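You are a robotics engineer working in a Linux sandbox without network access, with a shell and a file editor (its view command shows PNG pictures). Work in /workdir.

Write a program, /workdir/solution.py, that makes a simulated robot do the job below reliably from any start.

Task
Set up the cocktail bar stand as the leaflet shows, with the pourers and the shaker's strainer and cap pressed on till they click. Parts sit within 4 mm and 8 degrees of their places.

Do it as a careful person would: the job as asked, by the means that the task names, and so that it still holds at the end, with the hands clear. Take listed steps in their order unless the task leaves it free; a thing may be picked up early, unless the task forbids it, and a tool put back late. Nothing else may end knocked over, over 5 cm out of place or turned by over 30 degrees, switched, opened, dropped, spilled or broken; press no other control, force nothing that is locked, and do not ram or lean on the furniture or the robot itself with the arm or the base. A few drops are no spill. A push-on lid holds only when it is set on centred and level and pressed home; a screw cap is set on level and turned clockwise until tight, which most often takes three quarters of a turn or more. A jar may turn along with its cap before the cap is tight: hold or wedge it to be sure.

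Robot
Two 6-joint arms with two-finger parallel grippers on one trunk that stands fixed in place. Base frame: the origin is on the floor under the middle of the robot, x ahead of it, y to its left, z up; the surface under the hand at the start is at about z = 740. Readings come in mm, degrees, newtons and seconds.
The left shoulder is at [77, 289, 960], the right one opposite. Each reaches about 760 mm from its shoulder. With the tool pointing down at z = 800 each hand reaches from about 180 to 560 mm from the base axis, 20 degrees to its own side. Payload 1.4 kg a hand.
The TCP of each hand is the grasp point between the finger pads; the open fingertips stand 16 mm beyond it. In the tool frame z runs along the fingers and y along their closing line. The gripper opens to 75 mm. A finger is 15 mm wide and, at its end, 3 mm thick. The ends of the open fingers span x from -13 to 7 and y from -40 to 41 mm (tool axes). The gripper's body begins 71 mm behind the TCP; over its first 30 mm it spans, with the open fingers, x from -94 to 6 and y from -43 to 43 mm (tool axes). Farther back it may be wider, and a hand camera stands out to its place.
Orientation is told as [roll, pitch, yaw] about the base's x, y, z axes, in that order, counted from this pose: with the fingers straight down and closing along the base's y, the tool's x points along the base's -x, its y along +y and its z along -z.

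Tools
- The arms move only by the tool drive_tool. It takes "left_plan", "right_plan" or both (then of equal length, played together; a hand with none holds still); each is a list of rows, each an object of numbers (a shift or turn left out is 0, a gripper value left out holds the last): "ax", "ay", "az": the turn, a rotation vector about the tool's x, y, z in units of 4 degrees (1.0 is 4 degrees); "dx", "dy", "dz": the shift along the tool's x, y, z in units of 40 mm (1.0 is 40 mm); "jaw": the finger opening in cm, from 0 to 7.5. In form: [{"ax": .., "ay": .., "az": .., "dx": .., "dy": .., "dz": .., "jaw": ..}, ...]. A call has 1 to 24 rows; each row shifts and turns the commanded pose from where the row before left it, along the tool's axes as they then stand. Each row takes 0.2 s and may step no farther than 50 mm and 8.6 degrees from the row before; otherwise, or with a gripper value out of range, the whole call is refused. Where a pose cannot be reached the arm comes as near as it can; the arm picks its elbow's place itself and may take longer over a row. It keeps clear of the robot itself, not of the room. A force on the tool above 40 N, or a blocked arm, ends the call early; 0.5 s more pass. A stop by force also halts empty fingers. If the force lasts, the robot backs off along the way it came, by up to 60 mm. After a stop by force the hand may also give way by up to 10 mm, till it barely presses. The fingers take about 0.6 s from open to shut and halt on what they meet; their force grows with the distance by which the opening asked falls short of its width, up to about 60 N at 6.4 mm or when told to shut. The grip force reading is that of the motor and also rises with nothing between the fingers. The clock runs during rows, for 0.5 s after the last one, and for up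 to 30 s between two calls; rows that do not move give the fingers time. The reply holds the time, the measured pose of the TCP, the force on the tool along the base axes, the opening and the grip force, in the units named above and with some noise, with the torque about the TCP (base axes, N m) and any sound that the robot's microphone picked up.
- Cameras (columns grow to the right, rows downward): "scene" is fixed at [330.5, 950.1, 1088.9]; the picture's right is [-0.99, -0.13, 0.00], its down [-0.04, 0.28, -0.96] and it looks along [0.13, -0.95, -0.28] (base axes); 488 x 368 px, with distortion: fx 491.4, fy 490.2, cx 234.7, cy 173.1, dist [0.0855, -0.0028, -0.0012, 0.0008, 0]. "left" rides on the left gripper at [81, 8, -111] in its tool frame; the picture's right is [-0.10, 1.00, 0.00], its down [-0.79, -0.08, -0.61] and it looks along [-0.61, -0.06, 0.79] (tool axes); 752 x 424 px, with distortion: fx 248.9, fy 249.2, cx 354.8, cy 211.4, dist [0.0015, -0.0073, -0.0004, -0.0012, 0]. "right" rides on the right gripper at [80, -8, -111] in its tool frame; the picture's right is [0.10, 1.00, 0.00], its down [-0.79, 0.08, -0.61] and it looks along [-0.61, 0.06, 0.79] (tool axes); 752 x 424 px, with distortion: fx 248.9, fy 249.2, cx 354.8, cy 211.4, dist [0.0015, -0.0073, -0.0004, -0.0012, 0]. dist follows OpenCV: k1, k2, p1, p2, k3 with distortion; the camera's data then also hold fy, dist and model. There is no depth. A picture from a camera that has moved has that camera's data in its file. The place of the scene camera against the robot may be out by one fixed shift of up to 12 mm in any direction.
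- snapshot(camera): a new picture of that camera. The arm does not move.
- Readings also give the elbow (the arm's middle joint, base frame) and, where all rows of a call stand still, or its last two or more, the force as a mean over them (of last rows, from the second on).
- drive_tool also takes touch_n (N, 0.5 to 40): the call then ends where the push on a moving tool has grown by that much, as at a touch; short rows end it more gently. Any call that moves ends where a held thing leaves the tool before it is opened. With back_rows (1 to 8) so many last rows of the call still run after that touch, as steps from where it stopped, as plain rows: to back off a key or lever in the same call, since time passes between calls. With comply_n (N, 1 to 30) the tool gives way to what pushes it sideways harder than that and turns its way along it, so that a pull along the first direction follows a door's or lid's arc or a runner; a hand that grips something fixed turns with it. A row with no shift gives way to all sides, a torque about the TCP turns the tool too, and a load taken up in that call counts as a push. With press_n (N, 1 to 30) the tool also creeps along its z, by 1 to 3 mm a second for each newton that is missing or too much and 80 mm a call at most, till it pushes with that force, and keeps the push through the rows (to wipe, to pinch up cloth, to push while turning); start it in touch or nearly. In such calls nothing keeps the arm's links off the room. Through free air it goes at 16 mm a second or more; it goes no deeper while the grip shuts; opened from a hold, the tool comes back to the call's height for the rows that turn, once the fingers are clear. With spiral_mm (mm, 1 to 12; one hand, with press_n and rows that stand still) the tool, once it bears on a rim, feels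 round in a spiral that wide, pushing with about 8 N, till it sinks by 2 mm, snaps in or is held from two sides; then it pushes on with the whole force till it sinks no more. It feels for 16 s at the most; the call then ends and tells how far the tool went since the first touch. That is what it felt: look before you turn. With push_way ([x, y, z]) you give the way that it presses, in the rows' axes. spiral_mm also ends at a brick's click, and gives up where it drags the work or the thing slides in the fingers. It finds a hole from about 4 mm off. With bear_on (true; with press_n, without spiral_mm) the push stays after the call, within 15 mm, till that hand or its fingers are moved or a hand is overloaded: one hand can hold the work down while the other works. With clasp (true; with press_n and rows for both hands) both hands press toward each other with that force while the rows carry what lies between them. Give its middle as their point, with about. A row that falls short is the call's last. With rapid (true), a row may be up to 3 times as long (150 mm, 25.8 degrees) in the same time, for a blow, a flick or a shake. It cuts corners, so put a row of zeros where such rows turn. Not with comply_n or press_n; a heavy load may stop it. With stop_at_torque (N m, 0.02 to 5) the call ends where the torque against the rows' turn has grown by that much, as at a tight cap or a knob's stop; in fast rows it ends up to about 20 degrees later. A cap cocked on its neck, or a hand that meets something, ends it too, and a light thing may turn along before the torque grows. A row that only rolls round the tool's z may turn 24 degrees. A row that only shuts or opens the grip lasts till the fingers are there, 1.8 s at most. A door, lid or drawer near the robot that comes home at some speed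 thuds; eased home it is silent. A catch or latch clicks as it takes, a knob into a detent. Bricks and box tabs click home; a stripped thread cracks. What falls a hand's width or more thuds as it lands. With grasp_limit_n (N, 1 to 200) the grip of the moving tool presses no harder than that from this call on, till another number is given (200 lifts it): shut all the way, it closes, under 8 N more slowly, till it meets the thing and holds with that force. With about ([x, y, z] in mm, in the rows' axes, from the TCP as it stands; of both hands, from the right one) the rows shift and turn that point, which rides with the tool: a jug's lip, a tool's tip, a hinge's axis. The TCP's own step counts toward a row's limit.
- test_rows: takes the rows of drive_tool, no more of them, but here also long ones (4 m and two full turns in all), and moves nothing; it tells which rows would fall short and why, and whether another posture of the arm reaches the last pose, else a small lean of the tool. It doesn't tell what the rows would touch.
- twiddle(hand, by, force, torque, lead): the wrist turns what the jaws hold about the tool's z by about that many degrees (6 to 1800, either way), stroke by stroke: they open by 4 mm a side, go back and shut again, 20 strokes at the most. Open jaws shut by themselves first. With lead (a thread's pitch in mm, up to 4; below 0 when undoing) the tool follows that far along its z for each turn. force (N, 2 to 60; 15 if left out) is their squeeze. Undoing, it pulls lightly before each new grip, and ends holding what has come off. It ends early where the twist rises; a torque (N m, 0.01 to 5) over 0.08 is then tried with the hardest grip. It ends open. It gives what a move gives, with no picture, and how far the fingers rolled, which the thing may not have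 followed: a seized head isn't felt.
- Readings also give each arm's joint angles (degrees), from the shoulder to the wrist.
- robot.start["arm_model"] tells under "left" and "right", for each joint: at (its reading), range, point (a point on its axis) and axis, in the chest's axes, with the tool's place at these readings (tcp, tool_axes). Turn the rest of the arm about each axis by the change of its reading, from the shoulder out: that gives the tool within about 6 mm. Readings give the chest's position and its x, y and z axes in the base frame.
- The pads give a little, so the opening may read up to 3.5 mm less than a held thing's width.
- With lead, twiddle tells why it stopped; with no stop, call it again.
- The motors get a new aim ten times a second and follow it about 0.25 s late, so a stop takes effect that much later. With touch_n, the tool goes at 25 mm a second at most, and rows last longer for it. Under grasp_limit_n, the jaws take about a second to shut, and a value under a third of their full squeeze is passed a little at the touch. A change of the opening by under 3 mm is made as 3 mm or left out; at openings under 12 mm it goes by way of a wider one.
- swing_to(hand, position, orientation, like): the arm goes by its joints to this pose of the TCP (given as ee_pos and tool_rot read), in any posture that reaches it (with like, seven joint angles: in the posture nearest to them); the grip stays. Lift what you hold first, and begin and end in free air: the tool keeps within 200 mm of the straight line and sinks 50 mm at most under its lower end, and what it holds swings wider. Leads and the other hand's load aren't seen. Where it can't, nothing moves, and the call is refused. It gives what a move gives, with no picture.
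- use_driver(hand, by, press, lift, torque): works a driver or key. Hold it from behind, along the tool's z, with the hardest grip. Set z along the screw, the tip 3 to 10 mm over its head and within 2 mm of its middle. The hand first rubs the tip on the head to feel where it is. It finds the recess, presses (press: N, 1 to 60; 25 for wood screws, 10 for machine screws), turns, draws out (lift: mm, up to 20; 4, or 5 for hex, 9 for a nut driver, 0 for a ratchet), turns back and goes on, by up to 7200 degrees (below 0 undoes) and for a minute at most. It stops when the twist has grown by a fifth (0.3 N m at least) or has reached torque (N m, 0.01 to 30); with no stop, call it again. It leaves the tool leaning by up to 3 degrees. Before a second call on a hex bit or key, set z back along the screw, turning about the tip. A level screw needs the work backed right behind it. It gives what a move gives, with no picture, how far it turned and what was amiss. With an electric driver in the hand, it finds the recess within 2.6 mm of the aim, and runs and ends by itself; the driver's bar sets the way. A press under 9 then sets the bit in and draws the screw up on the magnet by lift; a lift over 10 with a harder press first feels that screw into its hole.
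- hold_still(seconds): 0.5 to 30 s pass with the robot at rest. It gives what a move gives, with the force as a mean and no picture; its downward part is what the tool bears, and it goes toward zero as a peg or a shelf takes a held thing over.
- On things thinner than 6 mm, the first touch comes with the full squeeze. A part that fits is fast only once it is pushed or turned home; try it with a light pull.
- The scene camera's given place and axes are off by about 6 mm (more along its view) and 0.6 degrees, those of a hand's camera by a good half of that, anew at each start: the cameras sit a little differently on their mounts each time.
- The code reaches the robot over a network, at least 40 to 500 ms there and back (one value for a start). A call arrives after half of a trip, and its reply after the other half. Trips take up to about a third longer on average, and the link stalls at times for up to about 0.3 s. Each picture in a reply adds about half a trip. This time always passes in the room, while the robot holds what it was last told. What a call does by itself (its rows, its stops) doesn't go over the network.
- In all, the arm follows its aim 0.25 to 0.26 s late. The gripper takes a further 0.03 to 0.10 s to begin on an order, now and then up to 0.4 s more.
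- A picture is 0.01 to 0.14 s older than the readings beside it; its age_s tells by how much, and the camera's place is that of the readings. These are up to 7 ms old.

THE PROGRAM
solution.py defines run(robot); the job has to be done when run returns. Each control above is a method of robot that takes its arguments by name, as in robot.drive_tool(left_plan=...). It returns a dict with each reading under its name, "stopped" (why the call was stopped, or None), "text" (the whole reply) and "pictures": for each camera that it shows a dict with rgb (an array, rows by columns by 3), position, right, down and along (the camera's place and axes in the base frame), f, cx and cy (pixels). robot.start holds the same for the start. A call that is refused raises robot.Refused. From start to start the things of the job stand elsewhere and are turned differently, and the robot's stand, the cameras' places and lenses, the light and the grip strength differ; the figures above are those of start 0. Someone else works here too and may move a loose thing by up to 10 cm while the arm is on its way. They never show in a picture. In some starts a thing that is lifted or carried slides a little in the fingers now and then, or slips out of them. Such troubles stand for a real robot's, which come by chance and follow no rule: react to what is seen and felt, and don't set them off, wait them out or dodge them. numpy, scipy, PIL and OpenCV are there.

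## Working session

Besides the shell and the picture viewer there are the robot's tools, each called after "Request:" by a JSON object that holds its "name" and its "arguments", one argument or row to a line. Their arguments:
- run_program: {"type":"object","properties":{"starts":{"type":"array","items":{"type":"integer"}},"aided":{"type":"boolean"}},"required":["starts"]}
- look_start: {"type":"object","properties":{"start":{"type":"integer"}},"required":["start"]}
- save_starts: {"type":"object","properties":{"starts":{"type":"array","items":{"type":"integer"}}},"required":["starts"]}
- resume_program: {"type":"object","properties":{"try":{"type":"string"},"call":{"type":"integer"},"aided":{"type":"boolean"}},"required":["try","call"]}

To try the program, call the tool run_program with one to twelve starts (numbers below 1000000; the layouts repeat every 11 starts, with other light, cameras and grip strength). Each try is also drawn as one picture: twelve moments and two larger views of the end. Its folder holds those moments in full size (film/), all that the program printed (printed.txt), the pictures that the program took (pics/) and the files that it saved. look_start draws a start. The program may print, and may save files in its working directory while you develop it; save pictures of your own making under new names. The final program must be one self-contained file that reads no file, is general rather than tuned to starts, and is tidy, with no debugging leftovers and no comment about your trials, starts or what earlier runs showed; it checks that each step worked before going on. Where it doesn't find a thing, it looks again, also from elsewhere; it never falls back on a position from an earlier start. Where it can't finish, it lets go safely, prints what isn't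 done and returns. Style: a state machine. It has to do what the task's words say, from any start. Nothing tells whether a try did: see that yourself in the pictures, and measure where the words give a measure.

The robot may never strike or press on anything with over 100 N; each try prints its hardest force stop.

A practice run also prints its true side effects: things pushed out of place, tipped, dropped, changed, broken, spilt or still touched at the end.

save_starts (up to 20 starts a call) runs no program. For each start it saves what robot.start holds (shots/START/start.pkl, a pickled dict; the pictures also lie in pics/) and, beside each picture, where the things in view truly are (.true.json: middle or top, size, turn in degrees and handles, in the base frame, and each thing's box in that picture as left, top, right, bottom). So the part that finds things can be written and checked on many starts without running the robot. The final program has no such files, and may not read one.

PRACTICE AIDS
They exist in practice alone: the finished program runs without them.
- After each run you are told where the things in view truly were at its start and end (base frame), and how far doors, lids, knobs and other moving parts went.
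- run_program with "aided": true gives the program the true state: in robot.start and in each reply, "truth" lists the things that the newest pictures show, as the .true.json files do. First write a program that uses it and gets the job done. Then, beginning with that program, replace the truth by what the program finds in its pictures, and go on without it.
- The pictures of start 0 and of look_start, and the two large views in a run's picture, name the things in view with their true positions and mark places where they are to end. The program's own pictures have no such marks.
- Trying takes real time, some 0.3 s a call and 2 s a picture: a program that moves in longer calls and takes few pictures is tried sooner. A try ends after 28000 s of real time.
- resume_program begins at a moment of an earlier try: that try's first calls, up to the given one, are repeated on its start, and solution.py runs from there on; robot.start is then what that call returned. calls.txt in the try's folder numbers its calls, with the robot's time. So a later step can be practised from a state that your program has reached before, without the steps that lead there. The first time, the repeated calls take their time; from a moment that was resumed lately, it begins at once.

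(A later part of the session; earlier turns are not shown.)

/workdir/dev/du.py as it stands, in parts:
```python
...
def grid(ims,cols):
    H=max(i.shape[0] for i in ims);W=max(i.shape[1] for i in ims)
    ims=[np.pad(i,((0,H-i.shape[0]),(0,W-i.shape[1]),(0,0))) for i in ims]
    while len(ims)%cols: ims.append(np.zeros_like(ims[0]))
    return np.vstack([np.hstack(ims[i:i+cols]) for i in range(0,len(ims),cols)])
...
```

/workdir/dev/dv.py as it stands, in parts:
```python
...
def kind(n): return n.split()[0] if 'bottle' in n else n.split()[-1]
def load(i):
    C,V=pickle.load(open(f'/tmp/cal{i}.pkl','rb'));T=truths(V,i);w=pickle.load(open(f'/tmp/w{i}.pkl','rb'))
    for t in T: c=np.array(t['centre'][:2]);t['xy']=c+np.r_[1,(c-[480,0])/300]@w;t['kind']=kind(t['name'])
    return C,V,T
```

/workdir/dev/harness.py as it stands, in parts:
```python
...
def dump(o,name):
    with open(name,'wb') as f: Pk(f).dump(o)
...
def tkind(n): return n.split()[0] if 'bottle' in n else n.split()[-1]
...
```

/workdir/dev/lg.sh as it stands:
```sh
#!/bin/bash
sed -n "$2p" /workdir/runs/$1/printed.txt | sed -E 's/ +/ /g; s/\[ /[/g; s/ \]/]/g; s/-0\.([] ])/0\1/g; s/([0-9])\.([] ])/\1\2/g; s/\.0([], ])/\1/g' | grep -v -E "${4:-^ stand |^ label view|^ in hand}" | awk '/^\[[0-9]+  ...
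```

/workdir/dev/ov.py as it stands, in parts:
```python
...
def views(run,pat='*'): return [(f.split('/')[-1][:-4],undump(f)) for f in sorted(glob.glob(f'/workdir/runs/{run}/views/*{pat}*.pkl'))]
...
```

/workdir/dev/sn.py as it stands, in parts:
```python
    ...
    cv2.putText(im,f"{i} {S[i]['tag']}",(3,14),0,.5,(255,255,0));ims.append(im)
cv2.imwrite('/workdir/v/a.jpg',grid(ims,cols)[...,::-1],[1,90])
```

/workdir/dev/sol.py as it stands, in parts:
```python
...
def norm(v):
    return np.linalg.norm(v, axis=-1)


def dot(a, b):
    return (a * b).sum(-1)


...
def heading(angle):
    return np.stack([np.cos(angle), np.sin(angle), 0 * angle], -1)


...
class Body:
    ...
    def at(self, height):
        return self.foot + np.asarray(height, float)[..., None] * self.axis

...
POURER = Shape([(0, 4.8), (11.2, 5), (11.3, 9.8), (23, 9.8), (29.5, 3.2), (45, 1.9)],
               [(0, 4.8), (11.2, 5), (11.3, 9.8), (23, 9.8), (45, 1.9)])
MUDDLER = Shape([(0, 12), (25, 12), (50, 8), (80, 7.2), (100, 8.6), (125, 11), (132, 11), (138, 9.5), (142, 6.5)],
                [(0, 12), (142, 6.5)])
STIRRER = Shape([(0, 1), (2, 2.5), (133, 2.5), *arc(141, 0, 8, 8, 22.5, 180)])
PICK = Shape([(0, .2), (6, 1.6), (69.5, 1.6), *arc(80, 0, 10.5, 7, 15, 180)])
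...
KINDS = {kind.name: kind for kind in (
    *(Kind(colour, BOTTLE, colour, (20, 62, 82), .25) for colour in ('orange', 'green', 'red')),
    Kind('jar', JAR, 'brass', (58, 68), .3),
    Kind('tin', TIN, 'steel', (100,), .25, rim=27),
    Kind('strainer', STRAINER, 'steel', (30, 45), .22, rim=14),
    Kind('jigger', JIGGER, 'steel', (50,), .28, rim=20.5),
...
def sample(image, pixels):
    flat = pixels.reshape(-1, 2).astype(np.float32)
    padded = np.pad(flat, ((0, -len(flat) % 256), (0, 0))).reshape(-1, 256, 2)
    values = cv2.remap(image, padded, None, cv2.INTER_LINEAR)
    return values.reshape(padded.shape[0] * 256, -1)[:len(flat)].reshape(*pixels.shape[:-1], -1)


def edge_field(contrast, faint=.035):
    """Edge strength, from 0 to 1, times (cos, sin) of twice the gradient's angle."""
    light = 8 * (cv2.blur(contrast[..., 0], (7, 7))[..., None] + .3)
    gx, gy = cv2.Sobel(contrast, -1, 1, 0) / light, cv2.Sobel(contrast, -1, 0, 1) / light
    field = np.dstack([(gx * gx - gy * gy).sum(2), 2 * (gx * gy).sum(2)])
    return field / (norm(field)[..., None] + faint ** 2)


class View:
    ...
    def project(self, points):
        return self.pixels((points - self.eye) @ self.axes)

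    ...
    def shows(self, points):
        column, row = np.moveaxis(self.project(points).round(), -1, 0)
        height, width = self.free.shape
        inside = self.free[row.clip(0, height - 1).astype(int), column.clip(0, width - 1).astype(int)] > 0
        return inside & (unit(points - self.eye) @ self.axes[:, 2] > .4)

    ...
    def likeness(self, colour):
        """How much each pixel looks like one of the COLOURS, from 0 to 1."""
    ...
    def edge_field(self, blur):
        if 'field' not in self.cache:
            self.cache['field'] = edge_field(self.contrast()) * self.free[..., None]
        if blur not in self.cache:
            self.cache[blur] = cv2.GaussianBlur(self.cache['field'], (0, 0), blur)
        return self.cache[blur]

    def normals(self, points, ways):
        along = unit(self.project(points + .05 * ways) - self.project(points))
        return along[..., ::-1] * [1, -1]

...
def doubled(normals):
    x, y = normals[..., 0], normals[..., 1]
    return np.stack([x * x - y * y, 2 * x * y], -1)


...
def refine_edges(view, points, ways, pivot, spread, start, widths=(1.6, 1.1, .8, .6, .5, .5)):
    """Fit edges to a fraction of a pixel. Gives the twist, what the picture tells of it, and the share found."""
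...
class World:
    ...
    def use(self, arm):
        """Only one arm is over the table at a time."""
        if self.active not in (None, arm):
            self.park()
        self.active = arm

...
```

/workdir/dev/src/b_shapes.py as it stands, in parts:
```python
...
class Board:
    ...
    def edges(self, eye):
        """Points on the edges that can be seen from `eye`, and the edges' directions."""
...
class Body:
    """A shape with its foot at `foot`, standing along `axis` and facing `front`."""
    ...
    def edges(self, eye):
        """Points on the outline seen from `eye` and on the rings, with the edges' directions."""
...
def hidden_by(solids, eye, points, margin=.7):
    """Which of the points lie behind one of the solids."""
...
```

```bash
cd /workdir/dev; ./lg.sh 037_start3 445,668 290 "^ stand |^ label view|^ in hand" | grep -v "^$" | grep -v "withdraw:$" | cut -c1-290
```

```text
526 plan:green pourer cost 3.6 left axis [-0.9 0 -0.5] at [267 181.9 748.9] |
526 approach: sight [-1.8 -3.3 -0.2] [0.2 -0.1 -0.2] 0.36 0.55 T[-7, 2, 1] z[736, 764] tilt90 yaw-21.0 |
530 grasp: at grip [-1.6 -1.3 1.6] [-0.9 1.2 -0.4] | closed 18.7 19.6 |
539 lift: held [-0.5 -0.1 -0.4] [-0.1 0 0.1] T[-7, 1, 2] z[759, 787] tilt90 yaw-22.0 |
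541 carry: put cost 2.2 [495.2 55.4 839.5] [0 0 1] |
543 insert: held [0.1 0 -0.3] [-0.3 1.2 0.4] T[-11, 3, -1] z[870, 915] tilt1 yaw-136.0 | rim [-0.7 0.2 0] 0.3 | touch 0.5 way 1 [-4.3 1.4 -0.7] | held [1 0.1 -0.3] [-0.1 3.1 0.1] T[-12, 4, -1] z[852, 899] tilt4 yaw-134.0 | rim [-0.2 -0.8 0.2] 0.26 | foot [-2.6 0 2.6] [-4.5, 2, 6.5] |
556 insert: held [-1.2 0.1 -1.2] [0 0.7 0] T[-11, 1, 1] z[868, 915] tilt4 yaw-134.0 | rim [-1.1 0.4 -0.1] 0.34 | touch 0.9 way -1 [3 -1.5 -0.4] | held [0 0.1 -0.2] [-0.1 0.5 0.2] T[-11, 2, -1] z[845, 893] tilt6 yaw-135.0 | rim [-0.4 1.4 0] 0.2 | foot [-0.9 2.8 -4.3] [1.1, -1.8, 1.4] |
571 lower: held [0 -0.1 0] [0.1 0.2 -0.1] T[-12, 2, -2] z[845, 893] tilt8 yaw-134.0 | rim [-0.2 1.1 0] 0.36 | foot [6.1 -0.6 -3.9] [-1.8, 0.8, 5.2] |
575 insert: held [1.7 0 1.3] [0 0.3 0] T[-11, 2, 1] z[864, 913] tilt8 yaw-134.0 | rim [0.3 0.1 -0.1] 0.31 | touch 0.8 way 1 [-3.7 -1.7 -2.5] | held [0.1 0.1 0.3] [-0.1 -0.7 0.2] T[-12, 2, -1] z[845, 893] tilt8 yaw-135.0 | rim [-1.2 0.4 -0.1] 0.34 | foot [-3.8 -0.1 -4.1] [-1.4, -0.3, 4.2] |
590 insert: held [1.6 -0.1 1.2] [0.1 0.4 -0.1] T[-13, 2, 1] z[863, 912] tilt8 yaw-135.0 | rim [1 -0.3 -0.1] 0.29 | touch 0.6 way -1 [-2.1 0.4 -1.5] | held [-0.4 -0.1 0.2] [0.1 -1.5 -0.2] T[-12, 2, -2] z[846, 893] tilt5 yaw-133.0 | rim [0 1.3 0] 0.26 | foot [6.3 0.9 -3] [1, -0.9, 1.4] |
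603 insert: held [1.7 -0.2 1.5] [0.2 -0.2 -0.2] T[-13, 2, -1] z[864, 911] tilt5 yaw-133.0 | rim [-0.3 0.1 -0.1] 0.34 | touch 0.7 way -1 [3.8 -1.6 -2.6] | held [0.1 0 -0.3] [0 1.2 0] T[-13, 3, -2] z[845, 891] tilt2 yaw-134.0 | rim [-0.2 1.1 0.1] 0.29 | foot [2.1 0.1 -4.4] [1.9, -1.9, 1.2] |
615 insert: held [1.8 0 1.3] [0 0.6 0] T[-13, 3, 0] z[864, 910] tilt2 yaw-134.0 | rim [-0.6 0.3 -0.2] 0.39 | touch 0.6 way 0 [-0.7 3.8 5.7] |
625 insert: held [-2.9 0.1 -2.7] [0 1 0] T[-13, 2, -1] z[864, 915] tilt19 yaw-135.0 | rim [0 0 -0.1] 0.28 | touch 1.2 way -1 [0.1 -3 3] | held [-0.3 -0.1 0.1] [0.1 -1 -0.1] T[-12, 3, -2] z[850, 897] tilt4 yaw-133.0 | rim [-1.2 0.6 0] 0.33 | foot [5.3 2.2 2.2] [2.2, -0.4, 1.7] |
638 withdraw:TROUBLE green pourer: the part does not go in |
640 try_again: held [-0.9 0 -0.8] [0 0.1 0] T[-11, 3, -1] z[891, 938] tilt4 yaw-133.0 |
643 carry: put cost 9.7 [495.2 55.4 839.5] [0 0 1] |
645 insert: held [1.2 -0.1 1.1] [0.2 -0.5 -0.3] T[-9, 7, -1] z[867, 913] tilt1 yaw136.0 | rim [1.3 -0.4 0.1] 0.39 | touch 1 way -1 [-2 3.3 0.3] | held [-0.2 0 -0.2] [0 0.1 -0.1] T[-9, 7, -2] z[845, 891] tilt1 yaw136.0 | rim [1.4 -0.1 0] 0.47 | foot [3.7 -0.6 -5.6] [-4.1, 0.4, 1.9] |
656 lower: held [0 -0.1 -0.1] [0.1 0.2 -0.1] T[-9, 7, -2] z[845, 890] tilt0 yaw136.0 | rim [1.8 0 0.1] 0.25 | foot [-0.1 -4 -5.5] [-1, 0.4, 6.4] |
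660 insert: held [2 -0.1 1.5] [0 0.4 0.1] T[-8, 8, 0] z[861, 906] tilt1 yaw136.0 | rim [1.3 -0.3 0] 0.49 | touch 11.3 way 1 [-9.4 -2.9 28.6] |
667 insert: held [-4.5 -0.1 -4.4] [0.1 2.1 -0.1] T[-7, 13, 12] z[893, 945] tilt22 yaw139.0 | rim [0 -0.4 0] 0.43 | touch 1.4 way -1 [-4.2 -4.9 -11] | held [1.5 0 1.1] [-0.1 -0.2 0.2] T[-10, 8, 14] z[848, 894] tilt1 yaw136.0 | rim [2.2 0.2 0] 0.44 | foot [8.7 -0.6 -18.5] [-2.8, -0.8, 3.8] |
680 lower: held [-0.5 -0.2 -1] [0.1 1.1 -0.1] T[-8, 6, 15] z[848, 894] tilt2 yaw136.0 | rim [1.2 0.2 0] 0.47 | foot [-1.6 1.4 -18] [-1.9, -0.6, -1.1] |
685 inspect: sight [1 0.2 0.1] [0.1 -0.7 0] 0.42 0.21 T[-10, 2, 0] z[839, 884] tilt0 yaw129.0 |
686 plan_press: regrip cost 3.5 left axis [-0.5 0 -0.8] |
686 approach: sight [1.4 1.3 0.4] [0.3 0.8 0] 0.48 0.48 T[-11, 1, 0] z[839, 884] tilt0 yaw129.0 |
688 grasp: at grip [1.7 -2 -3.2] [-0.3 0.2 -0.3] | closed 3.5 5 |
696 press: press 8 [1 -0.5 0.7] 5 | press 12 [0.9 -0.6 0.3] 9 | ! call 699 drive_tool {'heard': 'snap'} | press 16 [0.7 0.2 -1.7] 14 |
702 inspect: sight [-1 0.2 -0.2] [-0.1 0.4 0] 0.58 0.48 T[-8, 2, -1] z[838, 883] tilt0 yaw133.0 |
703 check_label: sight [1.2 -3 -0.1] [0 0 0] 0.41 0.32 T[-10, 6, 0] z[756, 851] tilt0 yaw-102.0 | sight [1 0.8 -0.1] [0 0 0] 0.39 0.32 T[-10, 2, 0] z[756, 851] tilt0 yaw-102.0 | label error 11.9 T[-9, 3, 0] z[756, 851] tilt0 yaw-102 stand -0.3 | regrip cost 8.8 left axis [-0.6 0 -0.8] |
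708 approach: sight [-1.9 1.6 -0.6] [0.2 -0.1 0] 0.41 0.29 T[-7, 1, 0] z[756, 851] tilt0 yaw-102.0 |
710 grasp: at grip [-1.9 1.2 -1.1] [0.9 0.5 0.3] | closed 39 39.6 |
715 twist:
719 inspect: sight [-0.4 2.3 -0.6] [0.2 0 0] 0.47 0.28 T[-9, 0, 0] z[756, 851] tilt0 yaw-91.0 |
720 check_label: sight [-0.1 -1.6 0] [0 0 0] 0.39 0.27 T[-9, 4, -1] z[756, 851] tilt0 yaw-91.0 | sight [-0.1 1.5 0] [0.1 0.1 0] 0.32 0.33 T[-9, 1, 0] z[756, 851] tilt0 yaw-91.0 | label error -1 T[-9, 3, 0] z[756, 851] tilt0 yaw-91 stand -0.3 |
725 plan:red pourer cost 25.9 right axis [0.7 -0.4 -0.6] at [624.4 -448.3 747.9] |
725 approach: sight [0.1 0.3 0.1] [-0.5 0.3 -1] 0.33 0.03 T[-6, 5, 2] z[740, 760] tilt90 yaw-124.0 |TROUBLE red pourer: the part is not where it was |
731 make_sure: sight [1.6 1.4 -0.4] [-6.2 4.8 -3.6] 0.4 0.27 T[-7, 4, 3] z[740, 760] tilt90 yaw-124.0 | sight [-0.4 -1.8 0.1] [0.5 0.5 -0.3] 0.32 0.54 T[-7, 6, 2] z[740, 760] tilt90 yaw-124.0 | sight [-1.5 -0.7 -0.5] [0.8 0 0.1] 0.32 0.4 T[-5, 6, 3] z[740, 760] tilt90 yaw-124.0 | make sure
737 plan:red pourer cost 27.3 right axis [0.7 -0.3 -0.6] at [624.1 -449.4 747] |
737 approach: sight [1.9 3.2 0.1] [1 -0.7 0.7] 0.36 0.05 T[-7, 3, 3] z[740, 760] tilt90 yaw-124.0 |TROUBLE red pourer: the part is not where it was |
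742 make_sure: sight [2.5 1.7 1.5] [-1.3 1 -1] 0.45 -0.22 T[-8, 5, 2] z[740, 760] tilt90 yaw-124.0 | sight [0.6 1.7 -1.6] [3.9 -2.7 1.9] 0.45 0.53 T[-6, 5, 5] z[740, 760] tilt90 yaw-124.0 | sight [-0.2 -1.4 3.3] [0.2 -0.3 -0.4] 0.41 0.41 T[-5, 6, 1] z[740, 760] tilt90 yaw-124.0 | make sure
748 plan:red pourer cost 18.9 right axis [-0.9 0 -0.3] at [624.5 -449.1 748.7] |
748 approach: sight [1.2 1.5 -0.2] [0.2 -0.1 1] 0.28 0.45 T[-7, 5, 1] z[740, 760] tilt90 yaw-124.0 |
751 grasp: at grip [-1.2 1.2 0.8] [0.2 0.8 0.1] | closed 18.7 19.6 |
757 lift: held [-0.5 0.2 -0.9] [-0.1 1.5 0.2] T[-7, 3, 4] z[749, 771] tilt90 yaw-36.0 |
```

```bash
cd /workdir/dev; cat > t3.py <<'E'
from ov import *
from harness import tkind
import collections
def fill(self,body,colour):
        mask, band, (height, radius) = np.zeros_like(self.free), np.ones((15, 15), np.uint8), body.shape.profile.T
        rings = self.project(body.at(height)[:, None] + radius[:, None, None] * heading(np.arange(24) * np.pi / 12) @ body.axes.T)
        for pair in zip(rings, rings[1:]):
            cv2.fillConvexPoly(mask, cv2.convexHull(np.vstack(pair).round().astype(np.int32)), 1)
        inside, outside = (mask - cv2.erode(mask, band)) * self.free, (cv2.dilate(mask, band) - mask) * self.free
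        return [(self.likeness(colour) * x / (x.sum() + 30)).sum() for x in (inside,outside)]
def feats(v,kind,b,solids):
    p,w=b.edges(v.eye);g=v.shows(p)&~hidden_by(solids,v.eye,p);share=g.mean();p,w=p[g],w[g]
    if len(p)<8: return None
    _,_,found=refine_edges(v,p,w,b.middle,np.eye(6)*1e-8,np.zeros(6))
    n=v.normals(p,w);e=dot(sample(v.edge_field(1.2),v.project(p)),doubled(n))
    top=(p-b.foot)@b.axis>b.shape.length-16
    return found,*fill(v,b,kind.colour),e.mean(),e[top].mean() if top.sum()>3 else 0,share
S=collections.defaultdict(list)
for run in sys.argv[1:]:
    for name,v in views(run,'sight_'):
        k=KINDS[name.split('_')[-1]];b=v.body;b=Body(k.shape,b.foot,b.axis,b.front)
        d=min([norm(np.array(t['centre'])-b.middle) for t in v.truth or [] if tkind(t['name'])==k.name]+[999])
        if k.name=='cap' and d==999: d=0
        if k.shape in (POURER,STIRRER,PICK,MUDDLER):
          f=feats(v,k,b,v.solids)
          if f and (d<13 or d>30): S[(k.name,b.lies,d<13)].append((*f,int(run[-1]),int(name[:3])))
pickle.dump(dict(S),open('/tmp/S.pkl','wb'))
import matplotlib;matplotlib.use('Agg');import matplotlib.pyplot as P
f,A=P.subplots(2,3,figsize=(13,8))
for k,L in S.items():
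    L=np.array(L);c='g' if k[2] else 'r';m='x' if k[1] else '.'
    if k[0]=='pourer': A[0,0].plot(L[:,1],L[:,2],c+m);A[0,1].plot(L[:,0],L[:,1]-.5*L[:,2],c+m);A[0,2].plot(L[:,0],L[:,3],c+m)
    if k[0]=='stirrer': A[1,0].plot(L[:,0],L[:,4],c+m)
    if k[0]=='pick': A[1,1].plot(L[:,1],L[:,2],c+m)
    if k[0]=='muddler': A[1,2].plot(L[:,1],L[:,2],c+m)
for a,t in zip(A.flat,['pourer in/out','pourer found/fill','pourer found/e','stirrer found/top','pick in/out','muddler in/out']): a.set_title(t);a.grid()
P.tight_layout();P.savefig('/workdir/v/a.jpg',dpi=90)
E
./py t3.py 037_start0 037_start2 037_start3 037_start4 2>&1 | tail -3
```

```text
    import matplotlib;matplotlib.use('Agg');import matplotlib.pyplot as P
    ^^^^^^^^^^^^^^^^^
ModuleNotFoundError: No module named 'matplotlib'
```

View /workdir/v/a.jpg

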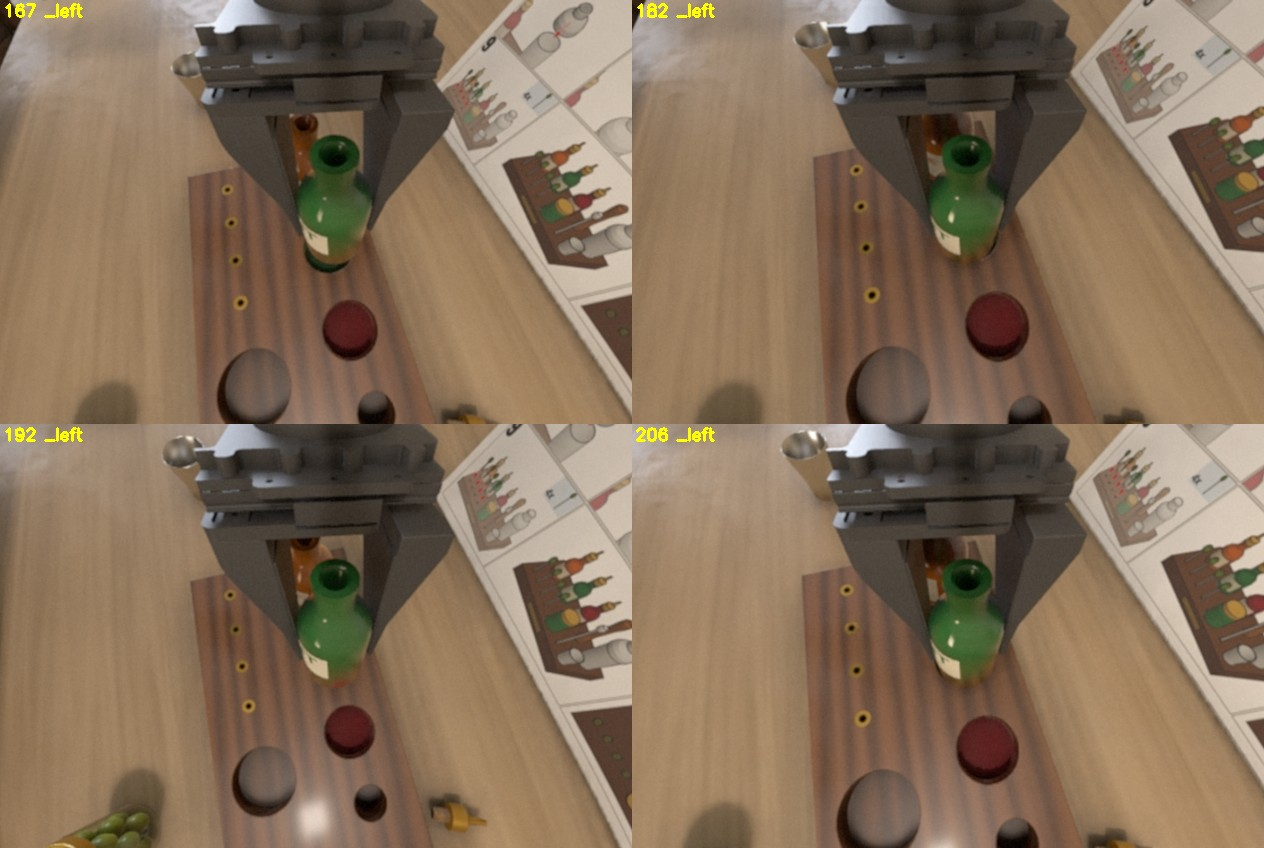

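```bash
cd /workdir/dev; cat > t5.py <<'E'
import pickle,numpy as np
np.set_printoptions(precision=2,suppress=True,linewidth=200)
S={k:np.array(v) for k,v in pickle.load(open('/tmp/S.pkl','rb')).items()}
for k in sorted(S):
    L=S[k];F=np.c_[L[:,0],L[:,1],L[:,1]-.4*L[:,2],L[:,3],L[:,4],L[:,3]*(L[:,1]-.4*L[:,2]).clip(0)]
    print(k[0],'lies'*k[1],k[2],len(L),*np.percentile(F,[2,10,50] if k[2] else [50,90,99],axis=0).T)
E
python3 t5.py
```

```text
muddler  True 11 [0.23 0.24 0.33] [0.17 0.22 0.67] [0.11 0.14 0.59] [0.33 0.51 0.58] [0.29 0.29 0.53] [0.04 0.08 0.34]
pick  True 46 [0.19 0.26 0.35] [0.12 0.32 0.41] [0.04 0.27 0.36] [0.25 0.29 0.46] [0.07 0.36 0.67] [0.01 0.1  0.17]
pourer  True 44 [0.28 0.36 0.48] [0.25 0.33 0.48] [0.23 0.31 0.45] [0.23 0.34 0.54] [0.19 0.26 0.39] [0.06 0.1  0.21]
pourer lies False 179 [0.15 0.22 0.35] [0.17 0.32 0.56] [0.12 0.22 0.4 ] [0.1  0.19 0.37] [0.1  0.28 0.43] [0.01 0.03 0.06]
pourer lies True 90 [0.24 0.3  0.39] [0.33 0.39 0.5 ] [0.15 0.32 0.45] [0.22 0.31 0.41] [-0.   0.3  0.5] [0.06 0.12 0.17]
stirrer  False 19 [0.11 0.22 0.35] [0.1  0.48 0.62] [0.05 0.33 0.42] [0.11 0.39 0.49] [0.02 0.24 0.38] [0.   0.04 0.08]
stirrer  True 23 [0.2  0.21 0.27] [0.07 0.1  0.19] [0.02 0.05 0.16] [0.25 0.29 0.4 ] [-0.17  0.21  0.33] [0.01 0.02 0.06]
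stirrer lies False 53 [0.19 0.39 0.55] [0.7  0.9  0.94] [0.5  0.68 0.71] [0.41 0.5  0.56] [0.05 0.22 0.26] [0.15 0.31 0.34]
stirrer lies True 7 [0.18 0.2  0.32] [0.56 0.59 0.67] [0.45 0.48 0.59] [0.36 0.39 0.45] [0.   0.   0.32] [0.16 0.19 0.27]
```

```bash
cd /workdir/dev; sed -n '/def guess_stand/,/def add/p' src/d_calib.py; sed -n '/^class Board/,/def edges/p' src/b_shapes.py; grep -n "^STAND_\|^RACK_\|^PICK_HOLES" -A2 src/b_shapes.py | cut -c1-170 | head -20; grep -n "hand_balls" src/*.py | cut -c1-170
```

```text
    def guess_stand(self, views):
        """The stand is the dark oblong on the table."""
        grid = np.mgrid[200:800:5, -500:500:5, 0:1][..., 0].transpose(1, 2, 0) + [0, 0, TABLE + self.stand.thickness]
        total = sum(view.shows(grid) * np.clip(1 - (sample(view.rgb, view.project(grid)) / view.wood)[..., 1], -.1, .5)
                    for view in views)
        dark = (total / (1. + sum(view.shows(grid) for view in views))).astype(np.float32)
        patch = np.mgrid[-200:205:5, -200:205:5, 0:1][..., 0].transpose(1, 2, 0)
        best = -np.inf
        for yaw in np.radians(np.arange(-40, 41, 10)):
            outside = (np.abs(patch @ turn(yaw * UP))[..., :2] - self.stand.half).max(-1)
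            kernel = (outside < 0) - .7 * ((outside > 5) & (outside < 35))
            score = cv2.filter2D(dark, -1, kernel.astype(np.float32))[25:-10, 20:-20]
            if score.max() > best:
                best = score.max()
                self.prior[:3] = *grid[25:-10, 20:-20][np.unravel_index(score.argmax(), score.shape)][:2], yaw
        self.state[:3] = self.prior[:3]
        self.stand.put(*self.prior[:3])

    def fit_stand(self, view, riders=(), others=()):
        """Fit the stand together with the parts that ride on it; `others` only hide it. Gives what fit_edges gives."""
        group, pivot = [self.stand, *riders], self.stand.origin

        def edges(rotation, shift):
            eye, pieces = (view.eye - pivot - shift) @ rotation + pivot, []
            for solid in group:
                points, ways = solid.edges(eye)
                moved = (points - pivot) @ rotation.T + pivot + shift
                good = view.shows(moved) & (norm(points - eye) < 600)
                if solid is self.stand:
                    good &= unit(points - eye)[:, 2] < -.3
                good[good] = ~hidden_by([other for other in group if other is not solid], eye, points[good])
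                good[good] = ~hidden_by(others, view.eye, moved[good])
                pieces.append((moved[good], ways[good] @ rotation.T))
            return map(np.vstack, zip(*pieces))

        points, _ = edges(np.eye(3), np.zeros(3))
        if len(points) < 60:
            return np.zeros(6), np.zeros((6, 6)), 0.
        spread = 2 * self.doubt(view)
        motion = view.motion(points, pivot)
        slip = np.sqrt(((motion @ spread) * motion).sum() / len(points))
        return fit_edges(view, edges, pivot, spread, (7, 5, 4, 3, 2, 1.2) if slip > 8 else (3, 2, 1.2) if slip > 3 else (1.5, 1.2))
class Board:
    """A wooden block with round holes; its origin is the middle of its top, x to its back."""

    def __init__(self, size, holes, rings=()):
        self.half, self.thickness, self.holes, self.rings = np.array(size[:2]) / 2, size[2], holes, rings
        self.origin, self.axes, self.reach = np.zeros(3), np.eye(3), norm(np.r_[self.half, self.thickness])

    @property
    def middle(self):
        return self.origin

    def put(self, x, y, yaw, floor=TABLE):
        self.origin, self.axes = np.array([x, y, floor + self.thickness]), turn(yaw * UP)
        return self

    def under(self, points):
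        return (np.abs(self.local(points)[..., :2]) < self.half).all(-1)

    def local(self, points):
        return (points - self.origin) @ self.axes

    def hole(self, name):
        return self.origin + self.axes @ [*self.holes[name][:2], 0.]

    def distance(self, points):
        outside = np.abs(self.local(points) + [0, 0, self.thickness / 2]) - [*self.half, self.thickness / 2]
        return norm(np.maximum(outside, 0)) + np.minimum(outside.max(-1), 0)

    def edges(self, eye):
53:PICK_HOLES = {f'pick {k + 1}': (-39.8, 136.7 - 34.17 * k, 2.25) for k in range(4)}
54:STAND_SIZE = (150, 320, 30)
55:STAND_HOLES = {'orange': (36, 122.8, 20.45), 'green': (36, 58.6, 20.45), 'red': (36, -5.6, 20.45),
56-               'muddler': (38, -59.8, 12.2), 'tin': (34, -119.8, 24.5), 'jar': (-38, -23.5, 24.5),
57-               'jigger': (-42, -125.8, 16.6), 'stirrer': (-39.8, -77.9, 3.), **PICK_HOLES}
--
59:STAND_RINGS = [(u, v, radius + COLLAR_WIDTH) for u, v, radius in STAND_HOLES.values() if radius < 5]
60:RACK_SIZE = (92, 240, 24)
61:RACK_HOLES = dict(enumerate([(25.5, -80, 12.2), (25.5, -13.5, 3.), (25.5, 95.5, 2.25), (25.5, 48, 2.25), (-26, -56, 2.25),
62-                             (-26, -100, 2.25), (-26, 95.5, 5.7), (-26, 43.5, 5.7), (-26, -8, 5.7)]))
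63-LEAFLET_SIZE, LEAFLET_LEAN = (300, 420, 20), np.radians(28)
--
279:RACK_FLOOR = 744.
280-KINDS = {kind.name: kind for kind in (
281-    *(Kind(colour, BOTTLE, colour, (20, 62, 82), .25) for colour in ('orange', 'green', 'red')),
src/b_shapes.py:117:def hand_balls(opening):
src/h_plan.py:14:        self.balls = hand_balls(self.opening)
src/h_plan.py:88:    collar, balls = body.at(17.5), hand_balls(37)
src/i_world.py:9:OPEN_HAND = hand_balls(75)
src/i_world.py:55:        balls = hand_balls(max(arm.opening, jaw or 0))
src/j_handle.py:60:    gaps, _ = clearance(world.obstacles(part), arm.side, joints[good], tcp, axes[good], np.vstack([hand_balls(arm.opening), held.balls()]))
```

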